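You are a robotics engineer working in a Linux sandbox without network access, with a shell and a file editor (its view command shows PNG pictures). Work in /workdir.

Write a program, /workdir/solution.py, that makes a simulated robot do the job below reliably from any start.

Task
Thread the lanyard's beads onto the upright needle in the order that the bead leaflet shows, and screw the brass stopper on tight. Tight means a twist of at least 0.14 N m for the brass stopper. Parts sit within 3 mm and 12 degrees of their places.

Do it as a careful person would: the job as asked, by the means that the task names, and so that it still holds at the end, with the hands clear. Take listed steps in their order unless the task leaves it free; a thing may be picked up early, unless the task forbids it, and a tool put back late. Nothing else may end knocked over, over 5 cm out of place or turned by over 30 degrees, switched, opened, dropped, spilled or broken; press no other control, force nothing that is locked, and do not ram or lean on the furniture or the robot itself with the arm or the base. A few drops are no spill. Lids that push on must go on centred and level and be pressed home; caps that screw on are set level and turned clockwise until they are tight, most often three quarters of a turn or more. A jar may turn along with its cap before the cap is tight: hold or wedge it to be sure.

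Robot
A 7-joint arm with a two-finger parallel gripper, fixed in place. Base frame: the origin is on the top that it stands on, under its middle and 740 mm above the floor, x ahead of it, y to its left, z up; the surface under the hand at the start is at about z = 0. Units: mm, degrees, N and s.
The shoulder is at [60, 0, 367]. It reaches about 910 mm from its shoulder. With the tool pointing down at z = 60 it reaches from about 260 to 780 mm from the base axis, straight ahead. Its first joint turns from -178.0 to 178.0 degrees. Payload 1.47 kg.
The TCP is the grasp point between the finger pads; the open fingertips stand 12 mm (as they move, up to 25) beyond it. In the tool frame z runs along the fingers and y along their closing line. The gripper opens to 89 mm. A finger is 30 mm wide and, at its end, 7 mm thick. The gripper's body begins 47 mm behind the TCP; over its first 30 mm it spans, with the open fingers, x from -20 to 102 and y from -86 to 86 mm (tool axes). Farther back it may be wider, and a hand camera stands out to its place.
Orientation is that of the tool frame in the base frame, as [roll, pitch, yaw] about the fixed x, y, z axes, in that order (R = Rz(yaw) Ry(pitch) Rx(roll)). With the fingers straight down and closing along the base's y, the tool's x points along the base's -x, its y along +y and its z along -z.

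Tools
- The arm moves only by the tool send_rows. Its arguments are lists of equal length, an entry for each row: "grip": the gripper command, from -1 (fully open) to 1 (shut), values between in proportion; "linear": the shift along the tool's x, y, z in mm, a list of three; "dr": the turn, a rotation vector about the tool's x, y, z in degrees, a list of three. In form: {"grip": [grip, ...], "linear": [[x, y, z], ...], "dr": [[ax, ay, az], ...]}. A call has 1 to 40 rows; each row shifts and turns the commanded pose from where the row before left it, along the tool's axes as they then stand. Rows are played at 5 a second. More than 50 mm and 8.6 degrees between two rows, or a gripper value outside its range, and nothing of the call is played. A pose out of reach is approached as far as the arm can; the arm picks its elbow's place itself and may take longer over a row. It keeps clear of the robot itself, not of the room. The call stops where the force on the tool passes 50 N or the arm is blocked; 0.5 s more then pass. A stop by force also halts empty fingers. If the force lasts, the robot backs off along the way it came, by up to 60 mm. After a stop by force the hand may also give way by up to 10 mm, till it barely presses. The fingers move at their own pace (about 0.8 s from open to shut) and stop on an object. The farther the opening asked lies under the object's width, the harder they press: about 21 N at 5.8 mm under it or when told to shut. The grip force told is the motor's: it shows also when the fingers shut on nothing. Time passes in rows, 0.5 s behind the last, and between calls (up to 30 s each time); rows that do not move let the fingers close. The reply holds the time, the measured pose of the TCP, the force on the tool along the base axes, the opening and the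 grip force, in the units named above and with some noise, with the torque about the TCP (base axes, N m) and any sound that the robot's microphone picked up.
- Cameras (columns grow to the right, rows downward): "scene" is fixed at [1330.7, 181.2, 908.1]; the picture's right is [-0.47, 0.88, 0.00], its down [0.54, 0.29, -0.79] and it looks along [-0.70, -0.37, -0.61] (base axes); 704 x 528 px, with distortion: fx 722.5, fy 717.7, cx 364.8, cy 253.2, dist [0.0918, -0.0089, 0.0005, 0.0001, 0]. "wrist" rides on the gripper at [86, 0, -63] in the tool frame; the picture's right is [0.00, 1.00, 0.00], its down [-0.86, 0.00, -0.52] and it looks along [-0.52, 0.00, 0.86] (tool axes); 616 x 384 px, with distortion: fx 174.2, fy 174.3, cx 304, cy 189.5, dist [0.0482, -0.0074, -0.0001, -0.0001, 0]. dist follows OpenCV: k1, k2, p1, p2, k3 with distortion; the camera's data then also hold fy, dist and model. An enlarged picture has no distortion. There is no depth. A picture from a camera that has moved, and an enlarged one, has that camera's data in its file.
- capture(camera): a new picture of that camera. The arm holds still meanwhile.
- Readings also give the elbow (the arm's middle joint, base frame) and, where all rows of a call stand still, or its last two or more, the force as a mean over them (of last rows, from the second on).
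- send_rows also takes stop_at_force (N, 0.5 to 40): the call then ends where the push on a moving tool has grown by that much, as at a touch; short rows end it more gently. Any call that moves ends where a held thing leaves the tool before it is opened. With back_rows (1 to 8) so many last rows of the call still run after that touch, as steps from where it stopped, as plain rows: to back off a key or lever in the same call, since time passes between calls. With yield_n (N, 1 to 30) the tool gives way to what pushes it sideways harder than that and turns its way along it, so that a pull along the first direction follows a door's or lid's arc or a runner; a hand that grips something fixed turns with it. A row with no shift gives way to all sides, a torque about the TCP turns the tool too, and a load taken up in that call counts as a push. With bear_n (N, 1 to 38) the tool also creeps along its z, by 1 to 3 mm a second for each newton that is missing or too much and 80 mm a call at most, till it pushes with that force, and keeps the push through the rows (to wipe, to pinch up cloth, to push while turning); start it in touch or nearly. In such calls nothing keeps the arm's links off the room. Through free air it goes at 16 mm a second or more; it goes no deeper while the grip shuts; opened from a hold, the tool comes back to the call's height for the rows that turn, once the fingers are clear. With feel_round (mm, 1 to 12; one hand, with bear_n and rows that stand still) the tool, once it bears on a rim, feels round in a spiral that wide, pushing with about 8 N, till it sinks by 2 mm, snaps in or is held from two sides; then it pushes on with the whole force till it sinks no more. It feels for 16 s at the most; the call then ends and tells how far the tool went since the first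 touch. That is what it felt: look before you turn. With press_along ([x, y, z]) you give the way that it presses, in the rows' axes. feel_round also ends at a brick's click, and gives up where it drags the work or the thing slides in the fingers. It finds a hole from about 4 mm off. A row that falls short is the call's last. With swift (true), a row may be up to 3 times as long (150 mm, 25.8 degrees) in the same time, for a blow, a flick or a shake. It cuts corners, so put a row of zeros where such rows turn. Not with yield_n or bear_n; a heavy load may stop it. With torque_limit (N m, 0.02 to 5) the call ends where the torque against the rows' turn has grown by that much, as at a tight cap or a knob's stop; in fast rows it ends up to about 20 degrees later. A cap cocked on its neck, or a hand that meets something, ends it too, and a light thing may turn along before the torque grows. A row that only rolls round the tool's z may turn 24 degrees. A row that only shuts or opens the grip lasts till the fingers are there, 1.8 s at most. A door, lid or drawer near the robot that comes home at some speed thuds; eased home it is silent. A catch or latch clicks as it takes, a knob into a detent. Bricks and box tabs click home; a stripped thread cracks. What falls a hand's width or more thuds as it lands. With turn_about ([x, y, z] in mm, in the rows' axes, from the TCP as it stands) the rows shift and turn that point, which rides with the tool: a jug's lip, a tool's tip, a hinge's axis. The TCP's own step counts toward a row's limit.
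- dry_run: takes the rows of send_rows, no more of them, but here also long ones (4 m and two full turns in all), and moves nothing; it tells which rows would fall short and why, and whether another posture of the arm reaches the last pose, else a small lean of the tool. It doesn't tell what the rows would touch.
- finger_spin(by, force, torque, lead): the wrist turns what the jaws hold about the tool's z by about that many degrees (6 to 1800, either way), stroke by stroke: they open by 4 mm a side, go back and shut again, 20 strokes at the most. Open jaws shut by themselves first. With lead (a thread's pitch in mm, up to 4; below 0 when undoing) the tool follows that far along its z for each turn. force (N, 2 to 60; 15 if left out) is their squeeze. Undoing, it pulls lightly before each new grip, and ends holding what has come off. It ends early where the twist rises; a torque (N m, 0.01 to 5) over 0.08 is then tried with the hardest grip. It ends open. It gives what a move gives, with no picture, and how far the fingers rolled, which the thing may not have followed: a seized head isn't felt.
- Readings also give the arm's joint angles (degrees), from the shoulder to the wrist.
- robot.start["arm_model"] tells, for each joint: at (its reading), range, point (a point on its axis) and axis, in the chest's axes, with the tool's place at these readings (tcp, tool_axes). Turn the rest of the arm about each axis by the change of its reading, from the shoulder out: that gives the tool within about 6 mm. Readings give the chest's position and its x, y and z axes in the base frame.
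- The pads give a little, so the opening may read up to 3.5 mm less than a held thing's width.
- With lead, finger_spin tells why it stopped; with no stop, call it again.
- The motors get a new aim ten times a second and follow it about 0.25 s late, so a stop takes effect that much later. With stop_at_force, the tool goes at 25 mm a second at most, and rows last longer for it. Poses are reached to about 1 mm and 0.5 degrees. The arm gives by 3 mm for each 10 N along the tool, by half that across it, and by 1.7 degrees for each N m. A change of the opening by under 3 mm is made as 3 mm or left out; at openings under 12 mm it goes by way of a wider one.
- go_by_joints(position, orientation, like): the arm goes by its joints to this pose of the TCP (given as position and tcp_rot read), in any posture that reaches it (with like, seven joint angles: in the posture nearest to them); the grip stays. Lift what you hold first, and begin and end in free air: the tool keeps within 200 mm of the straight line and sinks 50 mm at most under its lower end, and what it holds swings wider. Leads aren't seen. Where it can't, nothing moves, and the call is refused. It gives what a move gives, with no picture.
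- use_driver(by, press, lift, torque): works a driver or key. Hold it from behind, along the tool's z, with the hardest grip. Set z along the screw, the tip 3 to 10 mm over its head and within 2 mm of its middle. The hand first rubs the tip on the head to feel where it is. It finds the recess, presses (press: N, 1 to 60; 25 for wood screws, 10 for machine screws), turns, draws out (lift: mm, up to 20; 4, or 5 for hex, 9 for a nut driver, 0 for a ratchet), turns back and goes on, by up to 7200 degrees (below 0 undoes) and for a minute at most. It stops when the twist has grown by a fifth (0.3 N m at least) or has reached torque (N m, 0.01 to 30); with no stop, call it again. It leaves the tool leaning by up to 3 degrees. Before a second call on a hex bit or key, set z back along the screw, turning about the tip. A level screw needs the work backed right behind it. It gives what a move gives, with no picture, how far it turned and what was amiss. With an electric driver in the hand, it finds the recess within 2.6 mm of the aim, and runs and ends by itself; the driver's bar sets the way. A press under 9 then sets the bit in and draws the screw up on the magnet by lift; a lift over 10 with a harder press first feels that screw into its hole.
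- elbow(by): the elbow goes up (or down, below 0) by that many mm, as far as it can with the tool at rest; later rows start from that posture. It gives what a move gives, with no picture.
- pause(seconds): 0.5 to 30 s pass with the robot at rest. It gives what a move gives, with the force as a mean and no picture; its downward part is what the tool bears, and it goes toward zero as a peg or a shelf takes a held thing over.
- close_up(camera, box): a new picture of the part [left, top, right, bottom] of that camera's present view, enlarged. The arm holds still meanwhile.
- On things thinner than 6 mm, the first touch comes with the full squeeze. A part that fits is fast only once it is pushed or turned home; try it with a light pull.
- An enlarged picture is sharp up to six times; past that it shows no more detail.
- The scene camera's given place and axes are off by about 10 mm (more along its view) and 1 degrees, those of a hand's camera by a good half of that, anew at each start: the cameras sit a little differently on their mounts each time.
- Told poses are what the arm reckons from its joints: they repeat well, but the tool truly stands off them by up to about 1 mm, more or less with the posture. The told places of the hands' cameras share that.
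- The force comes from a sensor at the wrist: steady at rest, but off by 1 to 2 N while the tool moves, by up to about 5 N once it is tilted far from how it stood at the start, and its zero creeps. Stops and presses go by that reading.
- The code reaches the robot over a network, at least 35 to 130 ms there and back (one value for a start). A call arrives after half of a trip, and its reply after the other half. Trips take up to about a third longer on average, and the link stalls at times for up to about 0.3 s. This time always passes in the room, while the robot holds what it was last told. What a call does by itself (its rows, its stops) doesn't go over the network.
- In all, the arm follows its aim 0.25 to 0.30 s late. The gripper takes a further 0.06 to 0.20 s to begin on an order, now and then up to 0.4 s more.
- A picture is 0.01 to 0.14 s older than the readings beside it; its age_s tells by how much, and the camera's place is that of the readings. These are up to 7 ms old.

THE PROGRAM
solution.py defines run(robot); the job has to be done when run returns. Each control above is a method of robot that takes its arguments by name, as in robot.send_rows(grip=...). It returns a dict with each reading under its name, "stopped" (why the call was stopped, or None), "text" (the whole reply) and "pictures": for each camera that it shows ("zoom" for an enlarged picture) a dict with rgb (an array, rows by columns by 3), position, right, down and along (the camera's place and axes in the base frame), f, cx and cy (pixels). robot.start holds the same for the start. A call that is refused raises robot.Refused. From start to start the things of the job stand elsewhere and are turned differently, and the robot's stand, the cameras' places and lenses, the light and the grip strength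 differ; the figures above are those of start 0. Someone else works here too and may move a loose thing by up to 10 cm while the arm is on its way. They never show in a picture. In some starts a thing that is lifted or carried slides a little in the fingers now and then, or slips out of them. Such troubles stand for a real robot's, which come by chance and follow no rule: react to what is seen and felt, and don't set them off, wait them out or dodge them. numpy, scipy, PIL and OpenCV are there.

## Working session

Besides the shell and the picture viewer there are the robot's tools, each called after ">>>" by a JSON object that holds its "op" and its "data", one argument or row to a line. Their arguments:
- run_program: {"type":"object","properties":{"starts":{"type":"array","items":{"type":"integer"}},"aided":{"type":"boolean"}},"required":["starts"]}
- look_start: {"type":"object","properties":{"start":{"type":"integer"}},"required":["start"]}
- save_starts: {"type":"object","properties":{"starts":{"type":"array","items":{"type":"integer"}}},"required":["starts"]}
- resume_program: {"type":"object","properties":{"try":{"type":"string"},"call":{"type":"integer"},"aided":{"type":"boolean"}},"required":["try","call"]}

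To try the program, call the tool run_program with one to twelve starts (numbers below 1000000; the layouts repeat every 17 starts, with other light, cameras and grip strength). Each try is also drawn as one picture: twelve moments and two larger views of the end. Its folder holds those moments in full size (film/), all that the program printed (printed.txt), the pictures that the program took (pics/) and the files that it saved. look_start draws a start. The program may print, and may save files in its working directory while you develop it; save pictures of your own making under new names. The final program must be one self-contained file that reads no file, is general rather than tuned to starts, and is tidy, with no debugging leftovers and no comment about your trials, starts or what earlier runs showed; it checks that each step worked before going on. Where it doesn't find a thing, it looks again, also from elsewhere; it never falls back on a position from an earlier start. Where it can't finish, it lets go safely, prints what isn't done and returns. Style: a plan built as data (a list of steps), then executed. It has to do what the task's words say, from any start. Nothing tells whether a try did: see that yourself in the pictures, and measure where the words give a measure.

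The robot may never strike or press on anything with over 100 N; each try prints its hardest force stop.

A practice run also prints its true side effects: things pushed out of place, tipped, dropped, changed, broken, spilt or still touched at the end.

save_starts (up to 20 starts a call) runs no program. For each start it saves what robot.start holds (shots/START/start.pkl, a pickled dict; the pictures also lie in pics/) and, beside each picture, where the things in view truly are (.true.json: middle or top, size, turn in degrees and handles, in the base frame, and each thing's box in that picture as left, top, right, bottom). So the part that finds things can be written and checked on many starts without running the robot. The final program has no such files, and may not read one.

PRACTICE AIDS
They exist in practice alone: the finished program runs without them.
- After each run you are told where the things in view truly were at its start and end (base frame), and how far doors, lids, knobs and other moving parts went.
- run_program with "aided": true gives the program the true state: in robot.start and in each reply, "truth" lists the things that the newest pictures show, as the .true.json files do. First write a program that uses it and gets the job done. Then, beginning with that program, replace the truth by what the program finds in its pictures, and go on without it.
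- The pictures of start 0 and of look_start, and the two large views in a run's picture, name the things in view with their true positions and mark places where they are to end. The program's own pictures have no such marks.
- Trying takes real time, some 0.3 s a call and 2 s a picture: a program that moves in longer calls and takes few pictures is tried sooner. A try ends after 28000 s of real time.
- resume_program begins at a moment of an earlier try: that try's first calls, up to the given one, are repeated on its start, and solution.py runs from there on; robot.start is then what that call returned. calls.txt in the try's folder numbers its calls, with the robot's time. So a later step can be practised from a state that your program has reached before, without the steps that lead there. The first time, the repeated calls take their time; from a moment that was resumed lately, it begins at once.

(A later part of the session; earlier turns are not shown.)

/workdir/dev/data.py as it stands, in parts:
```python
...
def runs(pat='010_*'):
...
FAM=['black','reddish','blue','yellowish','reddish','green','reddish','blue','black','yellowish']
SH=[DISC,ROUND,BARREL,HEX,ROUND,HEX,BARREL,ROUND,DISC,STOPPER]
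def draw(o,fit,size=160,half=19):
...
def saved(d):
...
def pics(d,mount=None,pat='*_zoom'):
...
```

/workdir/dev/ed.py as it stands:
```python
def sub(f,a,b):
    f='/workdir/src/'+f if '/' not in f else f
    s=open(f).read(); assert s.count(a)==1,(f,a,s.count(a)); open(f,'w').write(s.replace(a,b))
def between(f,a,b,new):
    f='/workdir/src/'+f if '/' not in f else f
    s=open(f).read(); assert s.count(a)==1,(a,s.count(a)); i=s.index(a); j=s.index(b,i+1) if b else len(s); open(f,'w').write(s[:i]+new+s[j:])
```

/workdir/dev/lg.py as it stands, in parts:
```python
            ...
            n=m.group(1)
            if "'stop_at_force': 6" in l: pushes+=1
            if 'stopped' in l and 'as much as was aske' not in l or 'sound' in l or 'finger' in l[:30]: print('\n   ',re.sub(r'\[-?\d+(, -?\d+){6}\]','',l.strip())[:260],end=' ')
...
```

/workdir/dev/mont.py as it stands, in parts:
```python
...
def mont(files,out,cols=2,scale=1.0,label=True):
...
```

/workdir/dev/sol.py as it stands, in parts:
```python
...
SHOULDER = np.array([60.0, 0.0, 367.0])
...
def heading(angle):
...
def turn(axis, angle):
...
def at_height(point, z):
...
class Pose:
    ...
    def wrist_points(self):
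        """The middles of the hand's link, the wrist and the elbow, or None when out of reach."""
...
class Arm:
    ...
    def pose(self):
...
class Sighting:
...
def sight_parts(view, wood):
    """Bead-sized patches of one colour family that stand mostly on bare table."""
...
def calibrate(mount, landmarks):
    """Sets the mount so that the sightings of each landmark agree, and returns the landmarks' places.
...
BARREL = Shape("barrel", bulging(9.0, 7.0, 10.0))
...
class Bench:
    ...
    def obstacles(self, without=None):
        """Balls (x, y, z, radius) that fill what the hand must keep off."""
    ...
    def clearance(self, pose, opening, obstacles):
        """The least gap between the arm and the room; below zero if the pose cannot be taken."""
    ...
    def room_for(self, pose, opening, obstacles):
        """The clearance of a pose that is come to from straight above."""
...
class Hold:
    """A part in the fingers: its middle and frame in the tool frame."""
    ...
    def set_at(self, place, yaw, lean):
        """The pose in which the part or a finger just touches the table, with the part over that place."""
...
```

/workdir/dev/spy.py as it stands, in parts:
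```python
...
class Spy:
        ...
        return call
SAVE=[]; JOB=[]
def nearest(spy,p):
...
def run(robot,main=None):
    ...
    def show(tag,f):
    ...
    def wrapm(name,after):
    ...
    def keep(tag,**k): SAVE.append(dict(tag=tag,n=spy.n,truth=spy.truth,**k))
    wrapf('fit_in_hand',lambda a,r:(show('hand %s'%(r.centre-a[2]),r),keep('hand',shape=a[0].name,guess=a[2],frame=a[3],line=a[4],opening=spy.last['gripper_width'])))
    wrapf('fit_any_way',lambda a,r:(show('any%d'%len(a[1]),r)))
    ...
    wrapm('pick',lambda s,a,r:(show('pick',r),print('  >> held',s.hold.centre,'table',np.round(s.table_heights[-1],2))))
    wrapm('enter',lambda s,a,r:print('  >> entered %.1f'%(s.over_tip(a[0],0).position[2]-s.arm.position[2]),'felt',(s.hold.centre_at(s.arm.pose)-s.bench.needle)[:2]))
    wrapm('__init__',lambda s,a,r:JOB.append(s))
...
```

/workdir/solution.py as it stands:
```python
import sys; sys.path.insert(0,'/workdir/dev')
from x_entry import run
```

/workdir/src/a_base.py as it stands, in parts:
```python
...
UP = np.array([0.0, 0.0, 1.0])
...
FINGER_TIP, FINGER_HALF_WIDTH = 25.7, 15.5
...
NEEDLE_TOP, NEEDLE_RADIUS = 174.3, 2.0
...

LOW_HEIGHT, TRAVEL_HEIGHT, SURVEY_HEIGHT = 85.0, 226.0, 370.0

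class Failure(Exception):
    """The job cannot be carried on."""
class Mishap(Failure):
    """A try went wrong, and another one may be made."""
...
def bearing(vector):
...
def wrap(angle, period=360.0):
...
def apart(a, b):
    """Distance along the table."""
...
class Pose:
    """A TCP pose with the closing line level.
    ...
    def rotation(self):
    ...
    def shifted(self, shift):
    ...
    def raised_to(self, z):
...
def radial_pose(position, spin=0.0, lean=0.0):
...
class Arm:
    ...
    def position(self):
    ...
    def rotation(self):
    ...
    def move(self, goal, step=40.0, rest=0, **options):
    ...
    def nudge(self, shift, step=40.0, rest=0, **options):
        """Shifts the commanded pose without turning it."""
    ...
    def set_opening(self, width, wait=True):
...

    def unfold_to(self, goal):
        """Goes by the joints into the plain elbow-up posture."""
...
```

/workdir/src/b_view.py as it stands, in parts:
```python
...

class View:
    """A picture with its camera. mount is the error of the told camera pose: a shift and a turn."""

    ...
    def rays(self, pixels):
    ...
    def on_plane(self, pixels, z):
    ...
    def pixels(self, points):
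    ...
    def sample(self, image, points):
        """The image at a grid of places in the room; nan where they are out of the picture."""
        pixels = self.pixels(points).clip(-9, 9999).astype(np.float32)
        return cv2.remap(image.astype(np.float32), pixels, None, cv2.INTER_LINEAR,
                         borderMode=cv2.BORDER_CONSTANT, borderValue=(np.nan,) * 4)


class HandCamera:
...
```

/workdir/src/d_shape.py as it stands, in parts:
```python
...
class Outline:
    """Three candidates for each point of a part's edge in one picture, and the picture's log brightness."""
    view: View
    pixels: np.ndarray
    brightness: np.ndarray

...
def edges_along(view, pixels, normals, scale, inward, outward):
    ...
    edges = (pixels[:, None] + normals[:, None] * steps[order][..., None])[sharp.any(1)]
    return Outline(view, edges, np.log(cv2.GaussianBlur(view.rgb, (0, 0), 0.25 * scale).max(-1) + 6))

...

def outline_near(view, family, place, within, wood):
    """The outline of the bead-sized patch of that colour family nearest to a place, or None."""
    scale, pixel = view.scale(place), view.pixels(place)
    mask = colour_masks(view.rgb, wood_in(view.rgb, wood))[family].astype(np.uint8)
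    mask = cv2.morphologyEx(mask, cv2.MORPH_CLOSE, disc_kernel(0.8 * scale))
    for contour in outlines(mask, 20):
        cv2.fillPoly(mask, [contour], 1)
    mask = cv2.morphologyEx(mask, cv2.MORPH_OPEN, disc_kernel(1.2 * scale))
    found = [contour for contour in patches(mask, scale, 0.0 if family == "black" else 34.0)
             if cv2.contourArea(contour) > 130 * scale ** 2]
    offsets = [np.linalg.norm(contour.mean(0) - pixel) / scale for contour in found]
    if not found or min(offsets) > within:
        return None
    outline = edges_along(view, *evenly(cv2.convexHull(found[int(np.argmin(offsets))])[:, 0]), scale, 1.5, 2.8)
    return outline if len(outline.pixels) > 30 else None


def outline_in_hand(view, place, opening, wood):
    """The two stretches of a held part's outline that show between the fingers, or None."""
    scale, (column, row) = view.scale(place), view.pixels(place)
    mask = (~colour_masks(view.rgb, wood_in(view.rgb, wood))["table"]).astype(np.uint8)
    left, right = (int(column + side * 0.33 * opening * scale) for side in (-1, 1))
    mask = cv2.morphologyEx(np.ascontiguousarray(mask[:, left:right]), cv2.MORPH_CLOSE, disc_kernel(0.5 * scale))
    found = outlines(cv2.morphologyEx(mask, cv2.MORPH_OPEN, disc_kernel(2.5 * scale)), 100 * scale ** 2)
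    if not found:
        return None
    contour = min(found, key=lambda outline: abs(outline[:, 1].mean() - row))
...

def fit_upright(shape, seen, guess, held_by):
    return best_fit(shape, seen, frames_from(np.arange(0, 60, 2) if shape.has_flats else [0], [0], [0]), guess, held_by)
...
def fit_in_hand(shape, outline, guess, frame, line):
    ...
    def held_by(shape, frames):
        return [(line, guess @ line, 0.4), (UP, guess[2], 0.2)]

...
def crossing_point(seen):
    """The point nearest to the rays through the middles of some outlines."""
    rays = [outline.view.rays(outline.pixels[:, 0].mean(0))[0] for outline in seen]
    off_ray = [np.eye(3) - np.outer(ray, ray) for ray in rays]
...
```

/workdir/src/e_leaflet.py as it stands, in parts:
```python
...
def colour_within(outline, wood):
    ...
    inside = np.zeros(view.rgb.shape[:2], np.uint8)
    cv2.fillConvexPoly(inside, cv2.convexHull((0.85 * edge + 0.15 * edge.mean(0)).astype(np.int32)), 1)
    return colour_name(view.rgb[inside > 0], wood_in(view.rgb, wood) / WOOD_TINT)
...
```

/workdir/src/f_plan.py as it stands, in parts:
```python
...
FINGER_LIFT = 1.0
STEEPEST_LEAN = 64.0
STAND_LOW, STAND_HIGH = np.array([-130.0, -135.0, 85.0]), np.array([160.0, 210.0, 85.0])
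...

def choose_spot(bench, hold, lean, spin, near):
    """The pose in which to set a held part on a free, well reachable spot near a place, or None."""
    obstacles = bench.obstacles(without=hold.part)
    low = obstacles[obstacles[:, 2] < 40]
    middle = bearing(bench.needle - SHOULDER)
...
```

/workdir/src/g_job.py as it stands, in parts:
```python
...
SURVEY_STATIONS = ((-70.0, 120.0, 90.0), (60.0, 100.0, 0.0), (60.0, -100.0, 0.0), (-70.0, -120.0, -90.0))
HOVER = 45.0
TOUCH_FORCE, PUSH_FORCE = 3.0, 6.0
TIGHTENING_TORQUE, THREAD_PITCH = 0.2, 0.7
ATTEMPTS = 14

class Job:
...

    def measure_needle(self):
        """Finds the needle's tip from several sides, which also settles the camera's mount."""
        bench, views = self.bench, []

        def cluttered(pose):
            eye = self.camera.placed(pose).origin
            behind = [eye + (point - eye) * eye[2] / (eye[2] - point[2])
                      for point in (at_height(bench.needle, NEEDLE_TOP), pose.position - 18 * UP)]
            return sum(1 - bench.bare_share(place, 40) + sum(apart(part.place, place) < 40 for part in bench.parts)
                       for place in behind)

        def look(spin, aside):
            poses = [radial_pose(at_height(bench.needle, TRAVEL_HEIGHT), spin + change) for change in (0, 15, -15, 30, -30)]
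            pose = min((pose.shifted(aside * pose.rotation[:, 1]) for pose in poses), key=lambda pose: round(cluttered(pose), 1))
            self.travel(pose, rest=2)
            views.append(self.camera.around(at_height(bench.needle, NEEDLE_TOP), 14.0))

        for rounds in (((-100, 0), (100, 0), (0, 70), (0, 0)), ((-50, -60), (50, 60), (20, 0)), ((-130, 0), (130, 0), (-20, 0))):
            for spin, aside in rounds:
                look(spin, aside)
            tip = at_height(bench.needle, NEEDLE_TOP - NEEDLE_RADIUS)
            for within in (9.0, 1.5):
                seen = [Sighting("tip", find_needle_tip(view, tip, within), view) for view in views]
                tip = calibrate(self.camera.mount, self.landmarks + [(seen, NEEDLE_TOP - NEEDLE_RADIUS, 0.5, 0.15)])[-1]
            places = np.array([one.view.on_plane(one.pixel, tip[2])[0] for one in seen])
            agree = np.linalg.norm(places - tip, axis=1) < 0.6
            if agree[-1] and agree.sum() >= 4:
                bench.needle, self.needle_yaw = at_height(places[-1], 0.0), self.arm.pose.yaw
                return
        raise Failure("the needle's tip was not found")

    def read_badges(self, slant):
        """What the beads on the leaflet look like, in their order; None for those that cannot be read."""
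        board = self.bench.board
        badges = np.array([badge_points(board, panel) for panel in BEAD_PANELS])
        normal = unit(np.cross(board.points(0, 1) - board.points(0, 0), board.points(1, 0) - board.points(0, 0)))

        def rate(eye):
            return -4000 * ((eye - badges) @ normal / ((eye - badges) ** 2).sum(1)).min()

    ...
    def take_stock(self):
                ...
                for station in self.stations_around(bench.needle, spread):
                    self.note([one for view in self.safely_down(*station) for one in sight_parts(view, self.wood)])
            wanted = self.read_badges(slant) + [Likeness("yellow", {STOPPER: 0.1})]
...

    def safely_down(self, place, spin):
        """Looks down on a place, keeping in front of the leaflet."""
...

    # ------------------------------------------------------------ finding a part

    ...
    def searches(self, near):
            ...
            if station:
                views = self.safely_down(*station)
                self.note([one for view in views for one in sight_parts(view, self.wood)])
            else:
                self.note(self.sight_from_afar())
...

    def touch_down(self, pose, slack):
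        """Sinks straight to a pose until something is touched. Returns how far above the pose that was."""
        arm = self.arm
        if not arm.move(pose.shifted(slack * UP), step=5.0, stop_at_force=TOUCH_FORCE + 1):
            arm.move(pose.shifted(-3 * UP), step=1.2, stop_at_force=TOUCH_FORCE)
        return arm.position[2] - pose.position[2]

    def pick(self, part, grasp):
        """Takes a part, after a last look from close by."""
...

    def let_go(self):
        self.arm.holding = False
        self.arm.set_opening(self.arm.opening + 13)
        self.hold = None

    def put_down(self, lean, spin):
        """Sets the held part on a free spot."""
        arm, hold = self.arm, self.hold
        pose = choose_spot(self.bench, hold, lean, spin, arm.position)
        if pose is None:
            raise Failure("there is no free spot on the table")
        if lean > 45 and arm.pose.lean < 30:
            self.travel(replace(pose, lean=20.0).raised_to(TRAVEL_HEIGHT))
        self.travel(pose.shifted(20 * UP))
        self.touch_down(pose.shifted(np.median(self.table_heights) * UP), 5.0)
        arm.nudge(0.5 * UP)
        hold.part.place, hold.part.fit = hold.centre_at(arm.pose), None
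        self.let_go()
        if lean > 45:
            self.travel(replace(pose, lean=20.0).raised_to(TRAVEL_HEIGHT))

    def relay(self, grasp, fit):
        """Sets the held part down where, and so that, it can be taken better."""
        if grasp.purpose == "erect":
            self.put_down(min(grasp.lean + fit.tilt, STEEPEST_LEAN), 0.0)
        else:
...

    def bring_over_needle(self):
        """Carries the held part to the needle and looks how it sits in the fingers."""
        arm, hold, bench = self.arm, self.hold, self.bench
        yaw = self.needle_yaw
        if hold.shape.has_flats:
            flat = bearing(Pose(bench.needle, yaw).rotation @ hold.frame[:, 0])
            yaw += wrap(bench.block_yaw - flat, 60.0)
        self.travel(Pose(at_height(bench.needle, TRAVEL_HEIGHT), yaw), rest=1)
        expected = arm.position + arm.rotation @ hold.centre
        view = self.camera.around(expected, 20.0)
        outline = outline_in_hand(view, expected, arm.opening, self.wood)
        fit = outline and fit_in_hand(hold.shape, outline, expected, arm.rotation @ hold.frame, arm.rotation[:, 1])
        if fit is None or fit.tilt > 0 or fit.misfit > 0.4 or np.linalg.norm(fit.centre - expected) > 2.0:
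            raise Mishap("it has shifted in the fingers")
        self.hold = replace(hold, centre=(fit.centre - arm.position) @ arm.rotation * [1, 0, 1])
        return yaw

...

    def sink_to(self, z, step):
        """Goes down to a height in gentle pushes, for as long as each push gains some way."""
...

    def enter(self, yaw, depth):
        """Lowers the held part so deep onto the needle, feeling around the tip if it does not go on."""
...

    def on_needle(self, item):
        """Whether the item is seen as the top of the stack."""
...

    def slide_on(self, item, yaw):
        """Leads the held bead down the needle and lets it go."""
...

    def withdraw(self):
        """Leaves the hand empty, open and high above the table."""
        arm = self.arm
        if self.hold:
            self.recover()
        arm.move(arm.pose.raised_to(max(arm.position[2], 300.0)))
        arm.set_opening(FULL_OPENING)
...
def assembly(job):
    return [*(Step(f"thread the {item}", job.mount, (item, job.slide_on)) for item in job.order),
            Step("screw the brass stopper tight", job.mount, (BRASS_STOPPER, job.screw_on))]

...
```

View /workdir/view/m.png

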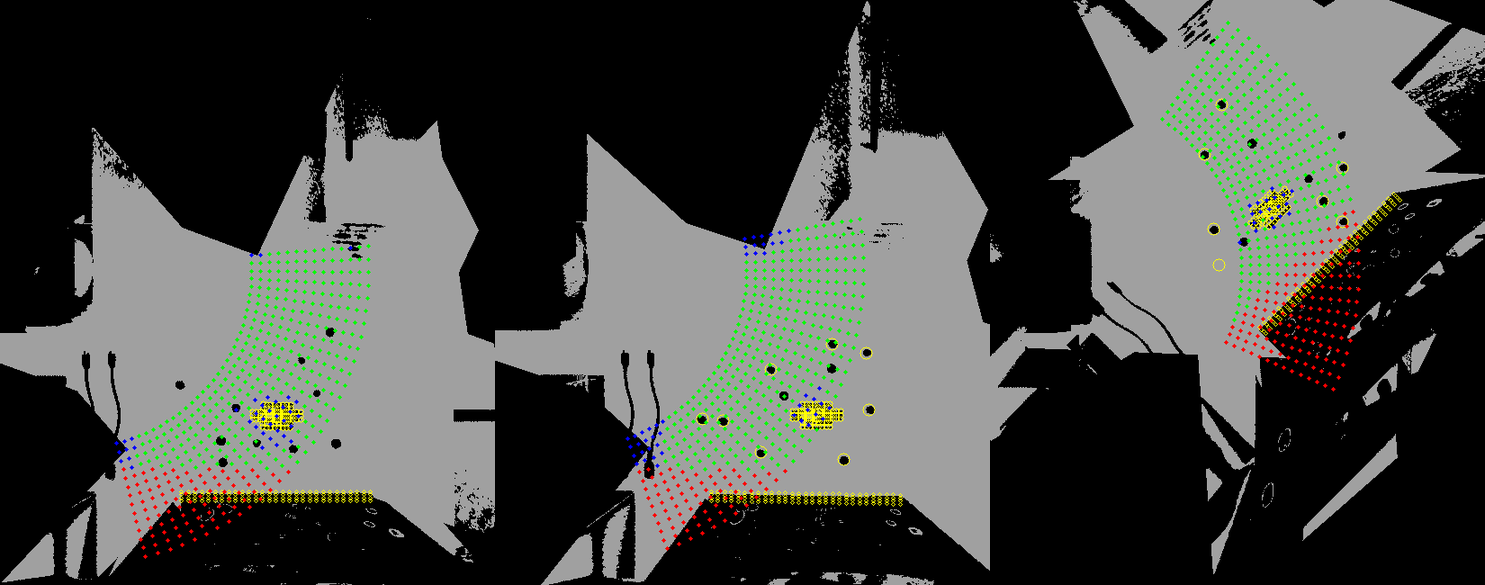

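```bash
cd /workdir; grep -A9 '>> spot Pose(position=array(\[ 485.36' runs/015_start104/log.txt | sed 's/\[-\?[0-9]*, -\?[0-9]*, -\?[0-9]*, -\?[0-9]*, -\?[0-9]*, -\?[0-9]*, -\?[0-9]*\]//' | cut -c1-200; cd dev; cat > t1.py <<'E'
from data import *
B=saved('013_start102')[-1]['bench']
hold=Hold(None,BARREL,np.array([-5.06,0,20.4]),turn((0,1,0),85))
obs=B.obstacles()
for reach in (520,560,600,660):
  for lean in (50,55,60,64):
    s=at_height(SHOULDER+reach*heading(-15),0); pose=hold.set_at(s,-15,lean)
    j=pose.wrist_points()
    print(reach,lean,pose.position,None if j is None else j[:,2],round(B.clearance(pose,44,obs),1),B.room_for(pose,44,obs)>-99)
E
python3 t1.py
```

```text
  >> spot Pose(position=array([ 485.36, -301.46,   26.53]), yaw=np.float64(-35.325875551620534), lean=0.0)
    #679 963.1 send_r15  [485.9, -302.0, 46.9] [179.9, 0.2, -35.1] F [0.6, 0.4, 0.8] w 0.0  stopped in row 15: the held thing left the tool; the commanded pose is 
    #680 966.3 send_r9  [471.3, -287.3, 225.9] [-179.8, 0.1, -19.9] F [0.6, 0.3, 0.5] w 0.0   
    #681 pic
    #682 969.6 send_r10  [652.4, -107.9, 225.4] [179.9, -0.1, 4.7] F [0.7, 0.3, 0.6] w 0.0   
    #683 pic
  >> any2 disc [ 562.18 -137.      5.68] tilt 0 brg 0 mis 0.18 sc 0.00 ('TRUE', 'disc ', array([ 0.18, -0.  ,  0.68]), 0, -43.0)
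  >> examined black [ 562.18 -137.      5.68] black disc bead True
  >> grasp ('thread', 'spin 110 lean 0 off 0.0 open 40')
    #684 973.8 send_r16  [562.6, -136.7, 72.4] [-180.0, 0.0, 94.6] F [0.7, 0.3, 0.7] w 40.1   
520 50 [ 550.33 -131.38   28.99] [187.75 129.54 480.69] 24.0 True
520 55 [ 548.94 -131.01   27.98] [169.66 107.4  457.83] 21.1 True
520 60 [ 547.66 -130.67   26.77] [150.27  84.45 433.68] 13.3 True
520 64 [ 546.71 -130.41   25.65] [133.93  65.62 413.87] 5.3 True
560 50 [ 588.97 -141.74   28.99] [187.75 129.54 479.11] 24.0 True
560 55 [ 587.58 -141.36   27.98] [169.66 107.4  458.2 ] 21.1 True
560 60 [ 586.3  -141.02   26.77] [150.27  84.45 435.64] 13.3 True
560 64 [ 585.35 -140.77   25.65] [133.93  65.62 416.78] 5.3 True
600 50 [ 627.6  -152.09   28.99] [187.75 129.54 473.38] 24.0 True
600 55 [ 626.22 -151.72   27.98] [169.66 107.4  454.17] 21.1 True
600 60 [ 624.93 -151.37   26.77] [150.27  84.45 433.05] 13.3 True
600 64 [ 623.99 -151.12   25.65] [133.93  65.62 415.09] 5.3 True
660 50 [ 685.56 -167.62   28.99] [187.75 129.54 457.39] 24.0 True
660 55 [ 684.17 -167.25   27.98] [169.66 107.4  440.35] 21.1 True
660 60 [ 682.89 -166.9    26.77] [150.27  84.45 421.05] 13.3 True
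660 64 [ 681.94 -166.65   25.65] [133.93  65.62 404.23] 5.3 True
```

```bash
cd /workdir/dev; python3 - <<'E'
from ed import *
sub('f_plan.py','STEEPEST_LEAN = 64.0','STEEPEST_LEAN = 62.0')
# outlines: keep only the stretches that stand against the table
between('d_shape.py','def outline_near(','def outline_in_hand(','''def outline_near(view, family, place, within, wood):
    """The outline of the bead-sized patch of that colour family nearest to a place, or None.

    Stretches that border on something other than the table are left out, as long as enough remain.
    """
    scale, pixel = view.scale(place), view.pixels(place)
    masks = colour_masks(view.rgb, wood_in(view.rgb, wood))
    mask = cv2.morphologyEx(masks[family].astype(np.uint8), cv2.MORPH_CLOSE, disc_kernel(0.8 * scale))
    for contour in outlines(mask, 20):
        cv2.fillPoly(mask, [contour], 1)
    mask = cv2.morphologyEx(mask, cv2.MORPH_OPEN, disc_kernel(1.2 * scale))
    found = [contour for contour in patches(mask, scale, 0.0 if family == "black" else 34.0)
             if cv2.contourArea(contour) > 130 * scale ** 2]
    offsets = [np.linalg.norm(contour.mean(0) - pixel) / scale for contour in found]
    if not found or min(offsets) > within:
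        return None
    points, normals = evenly(cv2.convexHull(found[int(np.argmin(offsets))])[:, 0])
    inner, outer = (values_at(image, (points + gap * scale * normals)[None])[0]
                    for image, gap in ((mask, -1.2), (masks["table"], 3.5)))
    clear = (inner > 0.5) & (outer > 0.5)
    clear |= clear.sum() < 26
    outline = edges_along(view, points[clear], normals[clear], scale, 1.5, 2.8)
    return replace(outline, middle=points.mean(0)) if len(outline.pixels) > 20 else None


''')
sub('d_shape.py','''    """Three candidates for each point of a part's edge in one picture, and the picture's log brightness."""
    view: View
''','''    """A part in one picture: its middle, three candidates for each point of its edge, and the log brightness."""
    view: View
    middle: np.ndarray
''')
sub('d_shape.py',"return Outline(view, edges, np.log(","return Outline(view, pixels.mean(0), edges, np.log(")
sub('d_shape.py',"outline.view.rays(outline.pixels[:, 0].mean(0))[0]","outline.view.rays(outline.middle)[0]")
sub('d_shape.py',"return [(line, guess @ line, 0.4), (UP, guess[2], 0.2)]","return [(line, guess @ line, 0.8), (UP, guess[2], 0.2)]")
sub('b_view.py','''        pixels = self.pixels(points).clip(-9, 9999).astype(np.float32)
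        return cv2.remap(image.astype(np.float32), pixels, None, cv2.INTER_LINEAR,
                         borderMode=cv2.BORDER_CONSTANT, borderValue=(np.nan,) * 4)
''','''        return values_at(image, self.pixels(points))
''')
sub('b_view.py','''class View:
''','''def values_at(image, pixels):
    """The image at a grid of pixels; nan outside of it."""
    return cv2.remap(image.astype(np.float32), pixels.clip(-9, 9999).astype(np.float32), None, cv2.INTER_LINEAR,
                     borderMode=cv2.BORDER_CONSTANT, borderValue=(np.nan,) * 4)


class View:
''')
sub('e_leaflet.py',"(0.85 * edge + 0.15 * edge.mean(0))","(0.85 * edge + 0.15 * outline.middle)")
s=open('/workdir/src/g_job.py').read().replace("outline.pixels[:, 0].mean(0)","outline.middle"); open('/workdir/src/g_job.py','w').write(s)

between('g_job.py','    def measure_needle(','    def read_badges(','''    def measure_needle(self):
        """Finds the needle's tip from several sides, which also settles the camera's mount.

        The last look has the tip where a held part will be, so that the camera errs alike on both.
        """
        bench, views = self.bench, []
        tip = at_height(bench.needle, NEEDLE_TOP - NEEDLE_RADIUS)

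        def cluttered(pose):
            eye = self.camera.placed(pose).origin
            behind = [eye + (point - eye) * eye[2] / (eye[2] - point[2])
                      for point in (tip, pose.raised_to(TRAVEL_HEIGHT).position - HELD_DEPTH * UP)]
            return round(sum(1 - bench.bare_share(place, 40) + sum(apart(part.place, place) < 40 for part in bench.parts)
                             for place in behind), 1)

        def look(spin, aside, z):
            poses = [radial_pose(at_height(tip, z), spin + change) for change in (0, 15, -15, 30, -30)]
            self.travel(min((pose.shifted(aside * pose.rotation[:, 1]) for pose in poses), key=cluttered), rest=2)
            views.append(self.camera.around(tip, 14.0))

        def sight(within):
            return [Sighting("tip", find_needle_tip(view, tip, within), view) for view in views]

        for stations, last_spin in NEEDLE_STATIONS:
            for spin, aside in stations:
                look(spin, aside, TRAVEL_HEIGHT)
            tip = calibrate(self.camera.mount, self.landmarks + [(sight(9.0), tip[2], 0.5, 0.15)])[-1]
            look(last_spin, 0, tip[2] + HELD_DEPTH)
            seen = sight(2.0)
            tip = calibrate(self.camera.mount, self.landmarks + [(seen, NEEDLE_TOP - NEEDLE_RADIUS, 0.5, 0.15)])[-1]
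            places = np.array([one.view.on_plane(one.pixel, tip[2])[0] for one in seen])
            agree = np.linalg.norm(places - tip, axis=1) < 0.6
            if agree[-1] and agree.sum() >= 4:
                bench.needle, self.needle_yaw = at_height(places[-1], 0.0), self.arm.pose.yaw
                return
            tip = at_height(bench.needle, NEEDLE_TOP - NEEDLE_RADIUS)
        raise Failure("the needle's tip was not found")

''')
sub('g_job.py',"HOVER = 45.0\nTOUCH_FORCE, PUSH_FORCE = 3.0, 6.0\n","""NEEDLE_STATIONS = ((((-100, 0), (100, 0), (0, 70), (0, -70)), 0), (((-50, -60), (50, 60)), 20), (((-130, 0), (130, 0)), -20))
ENTRY_OFFSETS = ((0.0, 0.0), (-1.5, 0.0), (0.0, 1.5), (0.0, -1.5), (1.3, 0.0), (-1.5, 1.8), (-1.5, -1.8))
HOVER, HELD_DEPTH, OUTWARD_GIVE = 45.0, 19.0, 0.4
TOUCH_FORCE, PUSH_FORCE = 3.0, 4.5
""")
sub('g_job.py','''                self.note([one for view in self.safely_down(*station) for one in sight_parts(view, self.wood)])''','''                self.glance(*station)''')
between('g_job.py','    def safely_down(','    # ------------------------------------------------------------ finding a part','''    def glance(self, place, spin=0.0):
        """Looks down on a place, keeping in front of the leaflet, and notes the parts around it."""
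        too_far = max(0.0, self.bench.behind_leaflet_foot(place) + 40)
        views = self.look_down(place - too_far * heading(self.bench.board.back), spin)
        self.note([sighting for view in views for sighting in sight_parts(view, self.wood)])

''')
sub('g_job.py','''                views = self.safely_down(*station)
                self.note([one for view in views for one in sight_parts(view, self.wood)])
''','''                self.glance(*station)
''')
between('g_job.py','    def touch_down(','    def pick(','''    def touch_down(self, pose, slack):
        """Sinks straight to a pose until something is touched. Returns how far above the pose that was."""
        arm = self.arm
        if not arm.move(pose.shifted(slack * UP), step=5.0, stop_at_force=TOUCH_FORCE + 1):
            arm.move(pose.shifted(-6 * UP), step=1.2, stop_at_force=TOUCH_FORCE)
        return arm.position[2] - pose.position[2]

''')
between('g_job.py','    def let_go(','    def relay(','''    def let_go(self):
        self.arm.holding = False
        self.arm.set_opening(max(self.arm.opening, self.hold.shape.width) + 13)
        self.hold = None

    def put_down(self, lean, spin):
        """Sets the held part on a free spot, or on another one if the table is not felt there."""
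        arm, hold, spoilt = self.arm, self.hold, []
        for _ in range(3):
            pose = choose_spot(self.bench, hold, lean, spin, arm.position, spoilt)
            if pose is None:
                raise Failure("there is no free spot on the table")
            if lean > 45 and arm.pose.lean < 30:
                self.travel(replace(pose, lean=20.0).raised_to(TRAVEL_HEIGHT))
            self.travel(pose.shifted(25 * UP))
            if -4.5 < self.touch_down(pose.shifted(np.median(self.table_heights) * UP), 5.0) < 8:
                break
            spoilt.append(hold.centre_at(pose))
        arm.nudge(0.5 * UP)
        hold.part.place, hold.part.fit = at_height(hold.centre_at(arm.pose), 8.0), None
        self.let_go()
        if lean > 45:
            self.travel(replace(pose, lean=20.0).raised_to(TRAVEL_HEIGHT))

''')
between('g_job.py','    def bring_over_needle(','    def sink_to(','''    def bring_over_needle(self):
        """Carries the held part to the needle, with any flats in line with the block, and looks how it is held."""
        arm, hold, bench = self.arm, self.hold, self.bench
        yaw = self.needle_yaw
        if hold.shape.has_flats:
            flat = bearing(Pose(bench.needle, yaw).rotation @ hold.frame[:, 0])
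            yaw += wrap(bench.block_yaw - flat, 60.0)
        self.travel(Pose(at_height(bench.needle, TRAVEL_HEIGHT), yaw), rest=1)
        expected = hold.centre_at(arm.pose)
        outline = outline_in_hand(self.camera.around(expected, 20.0), expected, arm.opening, self.wood)
        fit = outline and fit_in_hand(hold.shape, outline, expected, arm.rotation @ hold.frame, arm.rotation[:, 1])
        if fit is None or fit.tilt > 0 or fit.misfit > 0.3 or np.linalg.norm(fit.centre - expected) > 2.0:
            raise Mishap("it has shifted in the fingers")
        return Pose(arm.position - fit.centre + at_height(bench.needle, NEEDLE_TOP + hold.shape.half_height), yaw)

''')
between('g_job.py','    def enter(','    def on_needle(','''    def enter(self, depth):
        """Lowers the held part so deep onto the needle, aiming a little aside each time that it does not go on.

        Returns the TCP's height at which the part's underside is level with the tip.
        """
        arm = self.arm
        for offset in self.entry_offsets:
            level = self.bring_over_needle()
            aim = level.rotation[:, :2] @ offset - OUTWARD_GIVE * heading(bearing(level.position - SHOULDER))
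            arm.move(level.shifted(aim + 3 * UP), step=12.0, rest=1)
            self.sink_to(level.position[2] - depth, 1.5)
            if arm.position[2] < level.position[2] - depth + 2:
                return level.position[2]
        raise Mishap("it did not go onto the needle")

'''.replace('self.entry_offsets','ENTRY_OFFSETS'))
between('g_job.py','    def slide_on(','    def withdraw(','''    def slide_on(self):
        """Leads the held bead down the needle, as far as the stack and the palm allow, and lets it go."""
        level = self.enter(9.0)
        self.sink_to(max(level - (NEEDLE_TOP - self.bench.stack_top) + 4, NEEDLE_TOP - 34), 5.0)
        self.let_go()

    def start_thread(self):
        """Sets the held stopper on the needle and gives it its first turn."""
        self.enter(5.5)
        self.arm.nudge(-5 * UP, step=1.0, stop_at_force=TOUCH_FORCE)
        self.hold, self.arm.holding = None, False
        self.arm.spin(360)

    def mount(self, item, put_on):
        """Gets the item onto the needle, starting over whenever something goes wrong on the way."""
        bench, tried, near = self.bench, [], self.bench.needle
        for _ in range(ATTEMPTS):
            try:
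                part = self.locate(item, near)
                near, grasp = part.place, choose_grasp(bench, part, tried)
                if grasp is None:
                    raise Failure(f"there is no room to take the {item}")
                tried.append(grasp)
                fit = self.pick(part, grasp)
                if grasp.purpose != "thread":
                    self.relay(grasp, fit)
                    tried.clear()
                    continue
                put_on()
                bench.parts.remove(part)
            except Mishap as mishap:
                print(f"  {item}: {mishap}")
                near, lost = self.arm.position, isinstance(mishap, Dropped)
                self.recover()
                if not lost or apart(near, bench.needle) > 8:
                    continue
            if self.on_needle(item):
                bench.stack_top += 2 * item.shape.half_height
                return
            print(f"  {item}: it is not on the needle")
        raise Failure(f"the {item} could not be put on")

    def stopper_gap(self):
        """How far the stopper stands above the top bead, or None where it cannot be made out."""
        seat = at_height(self.bench.needle, self.bench.stack_top - STOPPER.half_height)
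        for change in (0, 60, -60):
            self.travel(Pose(at_height(seat, TRAVEL_HEIGHT), self.needle_yaw + change), rest=1)
            outline = outline_near(self.camera.around(seat, 24.0), BRASS_STOPPER.family, seat, 12.0, self.wood)
            fit = outline and fit_upright(STOPPER, [outline], seat, standing_over(seat))
            if fit and fit.misfit < 0.5:
                return fit.centre[2] - seat[2]
        return None

    def tighten(self):
        """Turns the stopper until it takes the torque and sits on the top bead."""
        arm, bench = self.arm, self.bench
        underside = bench.stack_top - 2 * STOPPER.half_height
        for _ in range(6):
            arm.set_opening(STOPPER.width + 12)
            self.travel(Pose(at_height(bench.needle, underside + FINGER_TIP + 5.5), self.needle_yaw), rest=1)
            if not arm.spin(1080):
                continue
            arm.set_opening(STOPPER.width + 14)
            gap = self.stopper_gap()
            if gap is not None and gap < 2.0:
                return
            print("  the stopper turns hard but is not seen to be seated")
        raise Failure("the stopper did not come tight")

    def empty_hand(self):
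        """Opens the hand low over the table if anything is between the fingers or their links."""
        for _ in range(2):
            self.arm.holding = False
            if self.hold and self.arm.opening > 1.5:
                try:
                    self.put_down(0.0, 0.0)
                except Mishap as mishap:
                    print(f"  {mishap}")

    def recover(self):
        """Empties the hand after a mishap and looks at the table around where it happened."""
        bench, place = self.bench, self.arm.position
        self.empty_hand()
        if self.hold is None:
            self.glance(place)
            return
        lost = self.hold.part
        bench.parts.remove(lost)
        known = list(bench.parts)
        self.glance(self.arm.position)
        if any(part.family == lost.family and part not in known for part in bench.parts):
            self.hold = None
        else:
            self.put_down(0.0, 0.0)

''')
sub('g_job.py','''        if self.hold:
            self.recover()
        arm.move(arm.pose.raised''','''        self.empty_hand()
        arm.move(arm.pose.raised''')
sub('g_job.py','''            Step("screw the brass stopper tight", job.mount, (BRASS_STOPPER, job.screw_on))]''','''            Step("set the brass stopper on the thread", job.mount, (BRASS_STOPPER, job.start_thread)),
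            Step("screw the brass stopper tight", job.tighten)]''')
sub('g_job.py',"TIGHTENING_TORQUE, THREAD_PITCH = 0.2, 0.7\n","")
sub('a_base.py',"LOW_HEIGHT, TRAVEL","TIGHTENING_TORQUE, THREAD_PITCH = 0.2, 0.7\nLOW_HEIGHT, TRAVEL")
sub('a_base.py',"    def unfold_to(",'''    def spin(self, by):
        """Screws on what is between the fingers. Returns whether it took the tightening torque."""
        self.reading = self.robot.finger_spin(by=by, force=20, torque=TIGHTENING_TORQUE, lead=THREAD_PITCH)
        self.set_opening(self.opening, wait=False)
        return "torque" in (self.reading["stopped"] or "")

    def unfold_to(''')
sub('d_shape.py',"def fit_upright(",'''def standing_over(place):
    return lambda shape, frames: [(axis, place @ axis, 0.4) for axis in np.eye(3)[:2]]


def fit_upright(''')
sub('f_plan.py','''def choose_spot(bench, hold, lean, spin, near):''','''def choose_spot(bench, hold, lean, spin, near, spoilt):''')
sub('f_plan.py','''    obstacles = bench.obstacles(without=hold.part)
    low =''','''    obstacles = np.vstack([bench.obstacles(without=hold.part), balls(np.reshape(spoilt, (-1, 3)), 30.0)])
    low =''')
sub('/workdir/dev/spy.py',"""print('  >> entered %.1f'%(s.over_tip(a[0],0).position[2]-s.arm.position[2]),'felt',(s.hold.centre_at(s.arm.pose)-s.bench.needle)[:2]))""",
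"""print('  >> entered %.1f'%(r-s.arm.position[2]),((s.arm.position-LEVEL[-1].position)@s.arm.rotation)[:2].round(1),'F',(np.array(s.arm.reading['ft_force'])@s.arm.rotation)[:2].round(0)))
    wrapm('bring_over_needle',lambda s,a,r:LEVEL.append(r))
    wrapm('stopper_gap',lambda s,a,r:print('  >> gap',r))""")
sub('/workdir/dev/spy.py',"SAVE=[]; JOB=[]","SAVE=[]; JOB=[]; LEVEL=[]")
sub('/workdir/dev/spy.py',"show('hand %s'%(r.centre-a[2]),r)","show('hand %s'%((r.centre-a[2])@JOB[0].arm.rotation)[:2].round(1),r)")
sub('/workdir/dev/lg.py',"'stop_at_force': 6","'stop_at_force': 4.5")
E
sh build.sh; cat > t1.py <<'E'
from data import *
S=saved('013_start116'); E=S[-1]; V=pics('013_start116',E['mount']); wood=E['wood']; B=E['bench']
p=np.array([557.5,-316.5,5.]); ims=[]
for n,v in V.items():
    if v.shows(p,10) and v.focal>400:
            o=outline_near(v,'black',p,15,wood)
            if o: f=fit_upright(DISC,[o],p,resting_on(0)); print(n,len(o.pixels),f.centre,round(f.misfit,2),end=';'); ims.append(draw(o,f))
print()
for o in runs():
    r=[]
    for t,fam,sh in zip(o['parts'],FAM,SH):
        c=np.array(t['centre']); p,v=min(o['zooms'],key=lambda z:apart(z[0].place if hasattr(z[0],'place') else z[0],c))
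        ol=outline_near(v,fam,c,15,o['wood'])
        r.append('%d:%.2f'%(len(ol.pixels),fit_upright(sh,[ol],ol.view.on_plane(ol.middle,8)[0],resting_on(0)).misfit) if ol else None)
    print(o['name'],*r)
mont(ims[:8],'/workdir/view/m.png',8)
E
python3 t1.py
```

```text
32 41 [ 556.09 -316.06    5.01] 0.16;33 41 [ 555.97 -316.11    5.  ] 0.15;34 40 [ 556.06 -316.1     5.01] 0.25;64 37 [ 557.3  -316.19    5.05] 0.48;65 36 [ 556.04 -316.31    5.02] 0.45;66 35 [ 556.6  -316.26    5.02] 0.59;96 41 [ 556.35 -316.19    4.99] 0.17;97 41 [ 556.37 -316.16    5.01] 0.17;98 41 [ 556.45 -316.21    5.  ] 0.24;128 40 [ 556.03 -316.16    5.  ] 0.17;129 42 [ 555.89 -316.17    5.01] 0.16;130 39 [ 556.03 -316.28    4.99] 0.22;
101 64:0.10 64:0.12 64:0.10 64:0.13 62:0.12 64:0.13 58:0.11 64:0.08 64:0.12 64:0.18
103 64:0.18 64:0.18 52:0.10 64:0.13 64:0.17 64:0.26 62:0.14 64:0.17 64:0.19 64:0.21
104 64:0.13 64:0.15 64:0.14 64:0.09 64:0.13 64:0.15 64:0.14 59:0.15 64:0.16 64:0.16
105 64:0.09 64:0.12 64:0.14 64:0.14 59:0.18 44:0.11 64:0.11 64:0.11 64:0.14 64:0.19
106 64:0.15 64:0.13 64:0.10 64:0.12 64:0.12 64:0.17 64:0.11 64:0.15 64:0.10 64:0.18
107 64:0.09 64:0.11 63:0.12 64:0.12 64:0.12 64:0.15 64:0.11 64:0.15 64:0.11 64:0.22
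108 64:0.17 45:0.13 61:0.11 64:0.16 62:0.16 64:0.12 64:0.13 54:0.15 64:0.11 64:0.11
109 64:0.10 64:0.14 64:0.10 64:0.14 64:0.13 64:0.09 64:0.14 60:0.15 64:0.13 64:0.20
110 64:0.11 64:0.14 64:0.12 64:0.17 64:0.15 63:0.16 64:0.15 64:0.14 64:0.11 51:0.12
113 62:0.24 64:0.20 64:0.19 64:0.20 56:0.28 64:0.30 59:0.17 64:0.21 64:0.22 64:0.22
114 64:0.11 60:0.09 60:0.11 64:0.11 49:0.16 50:0.17 63:0.13 64:0.08 62:0.12 64:0.19
115 63:0.11 63:0.16 64:0.10 64:0.20 58:0.15 64:0.08 64:0.13 64:0.12 64:0.11 43:0.23
```

```bash
cd /workdir; printf "import sys; sys.path.insert(0,'/workdir/dev')\nfrom spy import run\n" > solution.py
```

```text
(no output)
```

>>> {"op": "run_program", "data": {
  "starts": [116,117,105,106],
  "aided": true
}}

```text
start 116: the program ran to its end; ended at 52 s after 41 calls; force stops 0; side effects: none; picture: runs/016_start116/film.png
truly, at the start (base frame, mm): disc bead middle [556.0, -317.0, 5.0], turned -49.0 degrees; round bead middle [444.0, -174.0, 9.0], turned 66.0 degrees; barrel bead middle [618.0, -319.0, 10.0], turned 115.0 degrees; hex bead middle [489.0, -317.0, 8.0], turned 167.0 degrees; round bead middle [741.0, -297.0, 9.0], turned 54.0 degrees; hex bead middle [654.0, -108.0, 8.0], turned 78.0 degrees; barrel bead middle [689.0, -293.0, 10.0], turned -43.0 degrees; round bead middle [462.0, -258.0, 9.0], turned -133.0 degrees; disc bead middle [601.0, -217.0, 5.0], turned -131.0 degrees; brass stopper middle [345.0, -115.0, 8.0], turned 0.0 degrees; bead leaflet middle [566.0, -537.0, 133.0], turned -178.0 degrees; blue strand middle [205.0, -275.0, 4.0]; blue cord plug middle [200.0, -401.0, 7.0], turned 180.0 degrees; blue cord plug middle [200.0, -149.0, 7.0], turned -180.0 degrees; orange strand middle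 [148.0, -275.0, 4.0]
truly, at the end (base frame, mm): disc bead middle [556.0, -317.0, 5.0], turned -49.0 degrees; round bead middle [444.0, -174.0, 9.0], turned 66.0 degrees; barrel bead middle [618.0, -319.0, 10.0], turned 115.0 degrees; hex bead middle [489.0, -317.0, 8.0], turned 167.0 degrees; round bead middle [741.0, -297.0, 9.0], turned 54.0 degrees; hex bead middle [654.0, -108.0, 8.0], turned 78.0 degrees; barrel bead middle [689.0, -293.0, 10.0], turned -43.0 degrees; round bead middle [462.0, -258.0, 9.0], turned -133.0 degrees; disc bead middle [601.0, -217.0, 5.0], turned -131.0 degrees; brass stopper middle [345.0, -115.0, 8.0], turned 0.0 degrees; bead leaflet middle [566.0, -537.0, 133.0], turned -178.0 degrees; blue cord plug middle [200.0, -149.0, 7.0], turned -180.0 degrees; blue strand middle [205.0, -275.0, 4.0]

start 117: the program ran to its end; ended at 752 s after 381 calls; force stops 0; side effects: none; picture: runs/016_start117/film.png
truly, at the start (base frame, mm): disc bead middle [463.0, 63.0, 5.0], turned -11.0 degrees; round bead middle [606.0, 201.0, 9.0], turned 144.0 degrees; barrel bead middle [680.0, 297.0, 10.0], turned 66.0 degrees; hex bead middle [397.0, 89.0, 8.0], turned 128.0 degrees; round bead middle [415.0, 365.0, 9.0], turned -72.0 degrees; hex bead middle [377.0, 255.0, 8.0], turned -125.0 degrees; barrel bead middle [683.0, 225.0, 10.0], turned 33.0 degrees; round bead middle [682.0, 106.0, 9.0], turned -77.0 degrees; disc bead middle [481.0, 280.0, 5.0], turned 95.0 degrees; brass stopper middle [639.0, 151.0, 8.0], turned 39.0 degrees
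truly, at the end (base frame, mm): disc bead middle [523.0, 134.0, 157.0], turned 16.0 degrees; round bead middle [523.0, 134.0, 39.0], turned 147.0 degrees; barrel bead middle [523.0, 134.0, 58.0], turned 55.0 degrees; hex bead middle [523.0, 134.0, 75.0], turned 54.0 degrees; round bead middle [523.0, 135.0, 91.0], turned -111.0 degrees; hex bead middle [523.0, 134.0, 108.0], turned -133.0 degrees; barrel bead middle [523.0, 134.0, 125.0], turned 5.0 degrees; round bead middle [524.0, 134.0, 144.0], turned -173.0 degrees; disc bead middle [523.0, 134.0, 25.0], turned 110.0 degrees; brass stopper middle [523.0, 134.0, 170.0], turned -29.0 degrees; bead leaflet middle [710.0, -52.0, 133.0], turned -135.0 degrees

start 105: the program ran to its end; ended at 227 s after 145 calls; force stops 0; side effects: none; picture: runs/016_start105/film.png
truly, at the start (base frame, mm): disc bead middle [660.0, -429.0, 5.0], turned -107.0 degrees; round bead middle [359.0, -195.0, 9.0], turned -29.0 degrees; barrel bead middle [571.0, -202.0, 10.0], turned -118.0 degrees; hex bead middle [764.0, -307.0, 8.0], turned -143.0 degrees; round bead middle [426.0, -421.0, 9.0], turned 52.0 degrees; hex bead middle [549.0, -370.0, 8.0], turned 94.0 degrees; barrel bead middle [500.0, -226.0, 10.0], turned 89.0 degrees; round bead middle [536.0, -460.0, 9.0], turned -57.0 degrees; disc bead middle [666.0, -118.0, 5.0], turned -34.0 degrees; brass stopper middle [811.0, -356.0, 8.0], turned 9.0 degrees; blue cord plug middle [200.0, -451.0, 7.0], turned 180.0 degrees; blue strand middle [205.0, -325.0, 4.0]; orange cord plug middle [143.0, -451.0, 7.0], turned 180.0 degrees; orange strand middle [148.0, -325.0, 4.0]; blue cord plug middle [200.0, -199.0, 7.0], turned -180.0 degrees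; orange cord plug middle [143.0, -199.0, 7.0], turned -180.0 degrees
truly, at the end (base frame, mm): disc bead middle [669.0, -255.0, 5.0], turned -94.0 degrees; round bead middle [565.0, -326.0, 39.0], turned -12.0 degrees; barrel bead middle [565.0, -325.0, 57.0], turned -151.0 degrees; hex bead middle [565.0, -325.0, 75.0], turned -116.0 degrees; round bead middle [565.0, -326.0, 91.0], turned 69.0 degrees; hex bead middle [549.0, -370.0, 8.0], turned 94.0 degrees; barrel bead middle [500.0, -226.0, 10.0], turned 89.0 degrees; round bead middle [536.0, -460.0, 9.0], turned -57.0 degrees; disc bead middle [565.0, -325.0, 25.0], turned -57.0 degrees; brass stopper middle [811.0, -356.0, 8.0], turned 9.0 degrees; bead leaflet middle [572.0, -593.0, 133.0], turned -178.0 degrees

start 106: the program ran to its end; ended at 577 s after 255 calls; force stops 0; side effects: none; picture: runs/016_start106/film.png
truly, at the start (base frame, mm): disc bead middle [393.0, -736.0, 5.0], turned 94.0 degrees; round bead middle [141.0, -478.0, 9.0], turned 125.0 degrees; barrel bead middle [240.0, -515.0, 10.0], turned 100.0 degrees; hex bead middle [354.0, -496.0, 8.0], turned 92.0 degrees; round bead middle [197.0, -682.0, 9.0], turned -12.0 degrees; hex bead middle [84.0, -538.0, 8.0], turned 48.0 degrees; barrel bead middle [103.0, -604.0, 10.0], turned -39.0 degrees; round bead middle [205.0, -606.0, 9.0], turned 171.0 degrees; disc bead middle [276.0, -742.0, 5.0], turned 113.0 degrees; brass stopper middle [127.0, -365.0, 8.0], turned -43.0 degrees; blue cord plug middle [106.0, -247.0, 7.0], turned 135.0 degrees; orange cord plug middle [66.0, -207.0, 7.0], turned 135.0 degrees; blue strand middle [21.0, -340.0, 4.0]; orange strand middle [-19.0, -299.0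, 4.0]; blue cord plug middle [-71.0, -425.0, 7.0], turned 135.0 degrees
truly, at the end (base frame, mm): disc bead middle [276.0, -594.0, 157.0], turned 99.0 degrees; round bead middle [275.0, -594.0, 39.0], turned 141.0 degrees; barrel bead middle [275.0, -594.0, 58.0], turned 124.0 degrees; hex bead middle [275.0, -595.0, 75.0], turned 128.0 degrees; round bead middle [275.0, -594.0, 91.0], turned -95.0 degrees; hex bead middle [276.0, -594.0, 108.0], turned 76.0 degrees; barrel bead middle [275.0, -594.0, 125.0], turned -127.0 degrees; round bead middle [276.0, -594.0, 144.0], turned 54.0 degrees; disc bead middle [275.0, -594.0, 25.0], turned 126.0 degrees; brass stopper middle [276.0, -594.0, 170.0], turned -179.0 degrees; bead leaflet middle [66.0, -756.0, 133.0], turned 138.0 degrees
```

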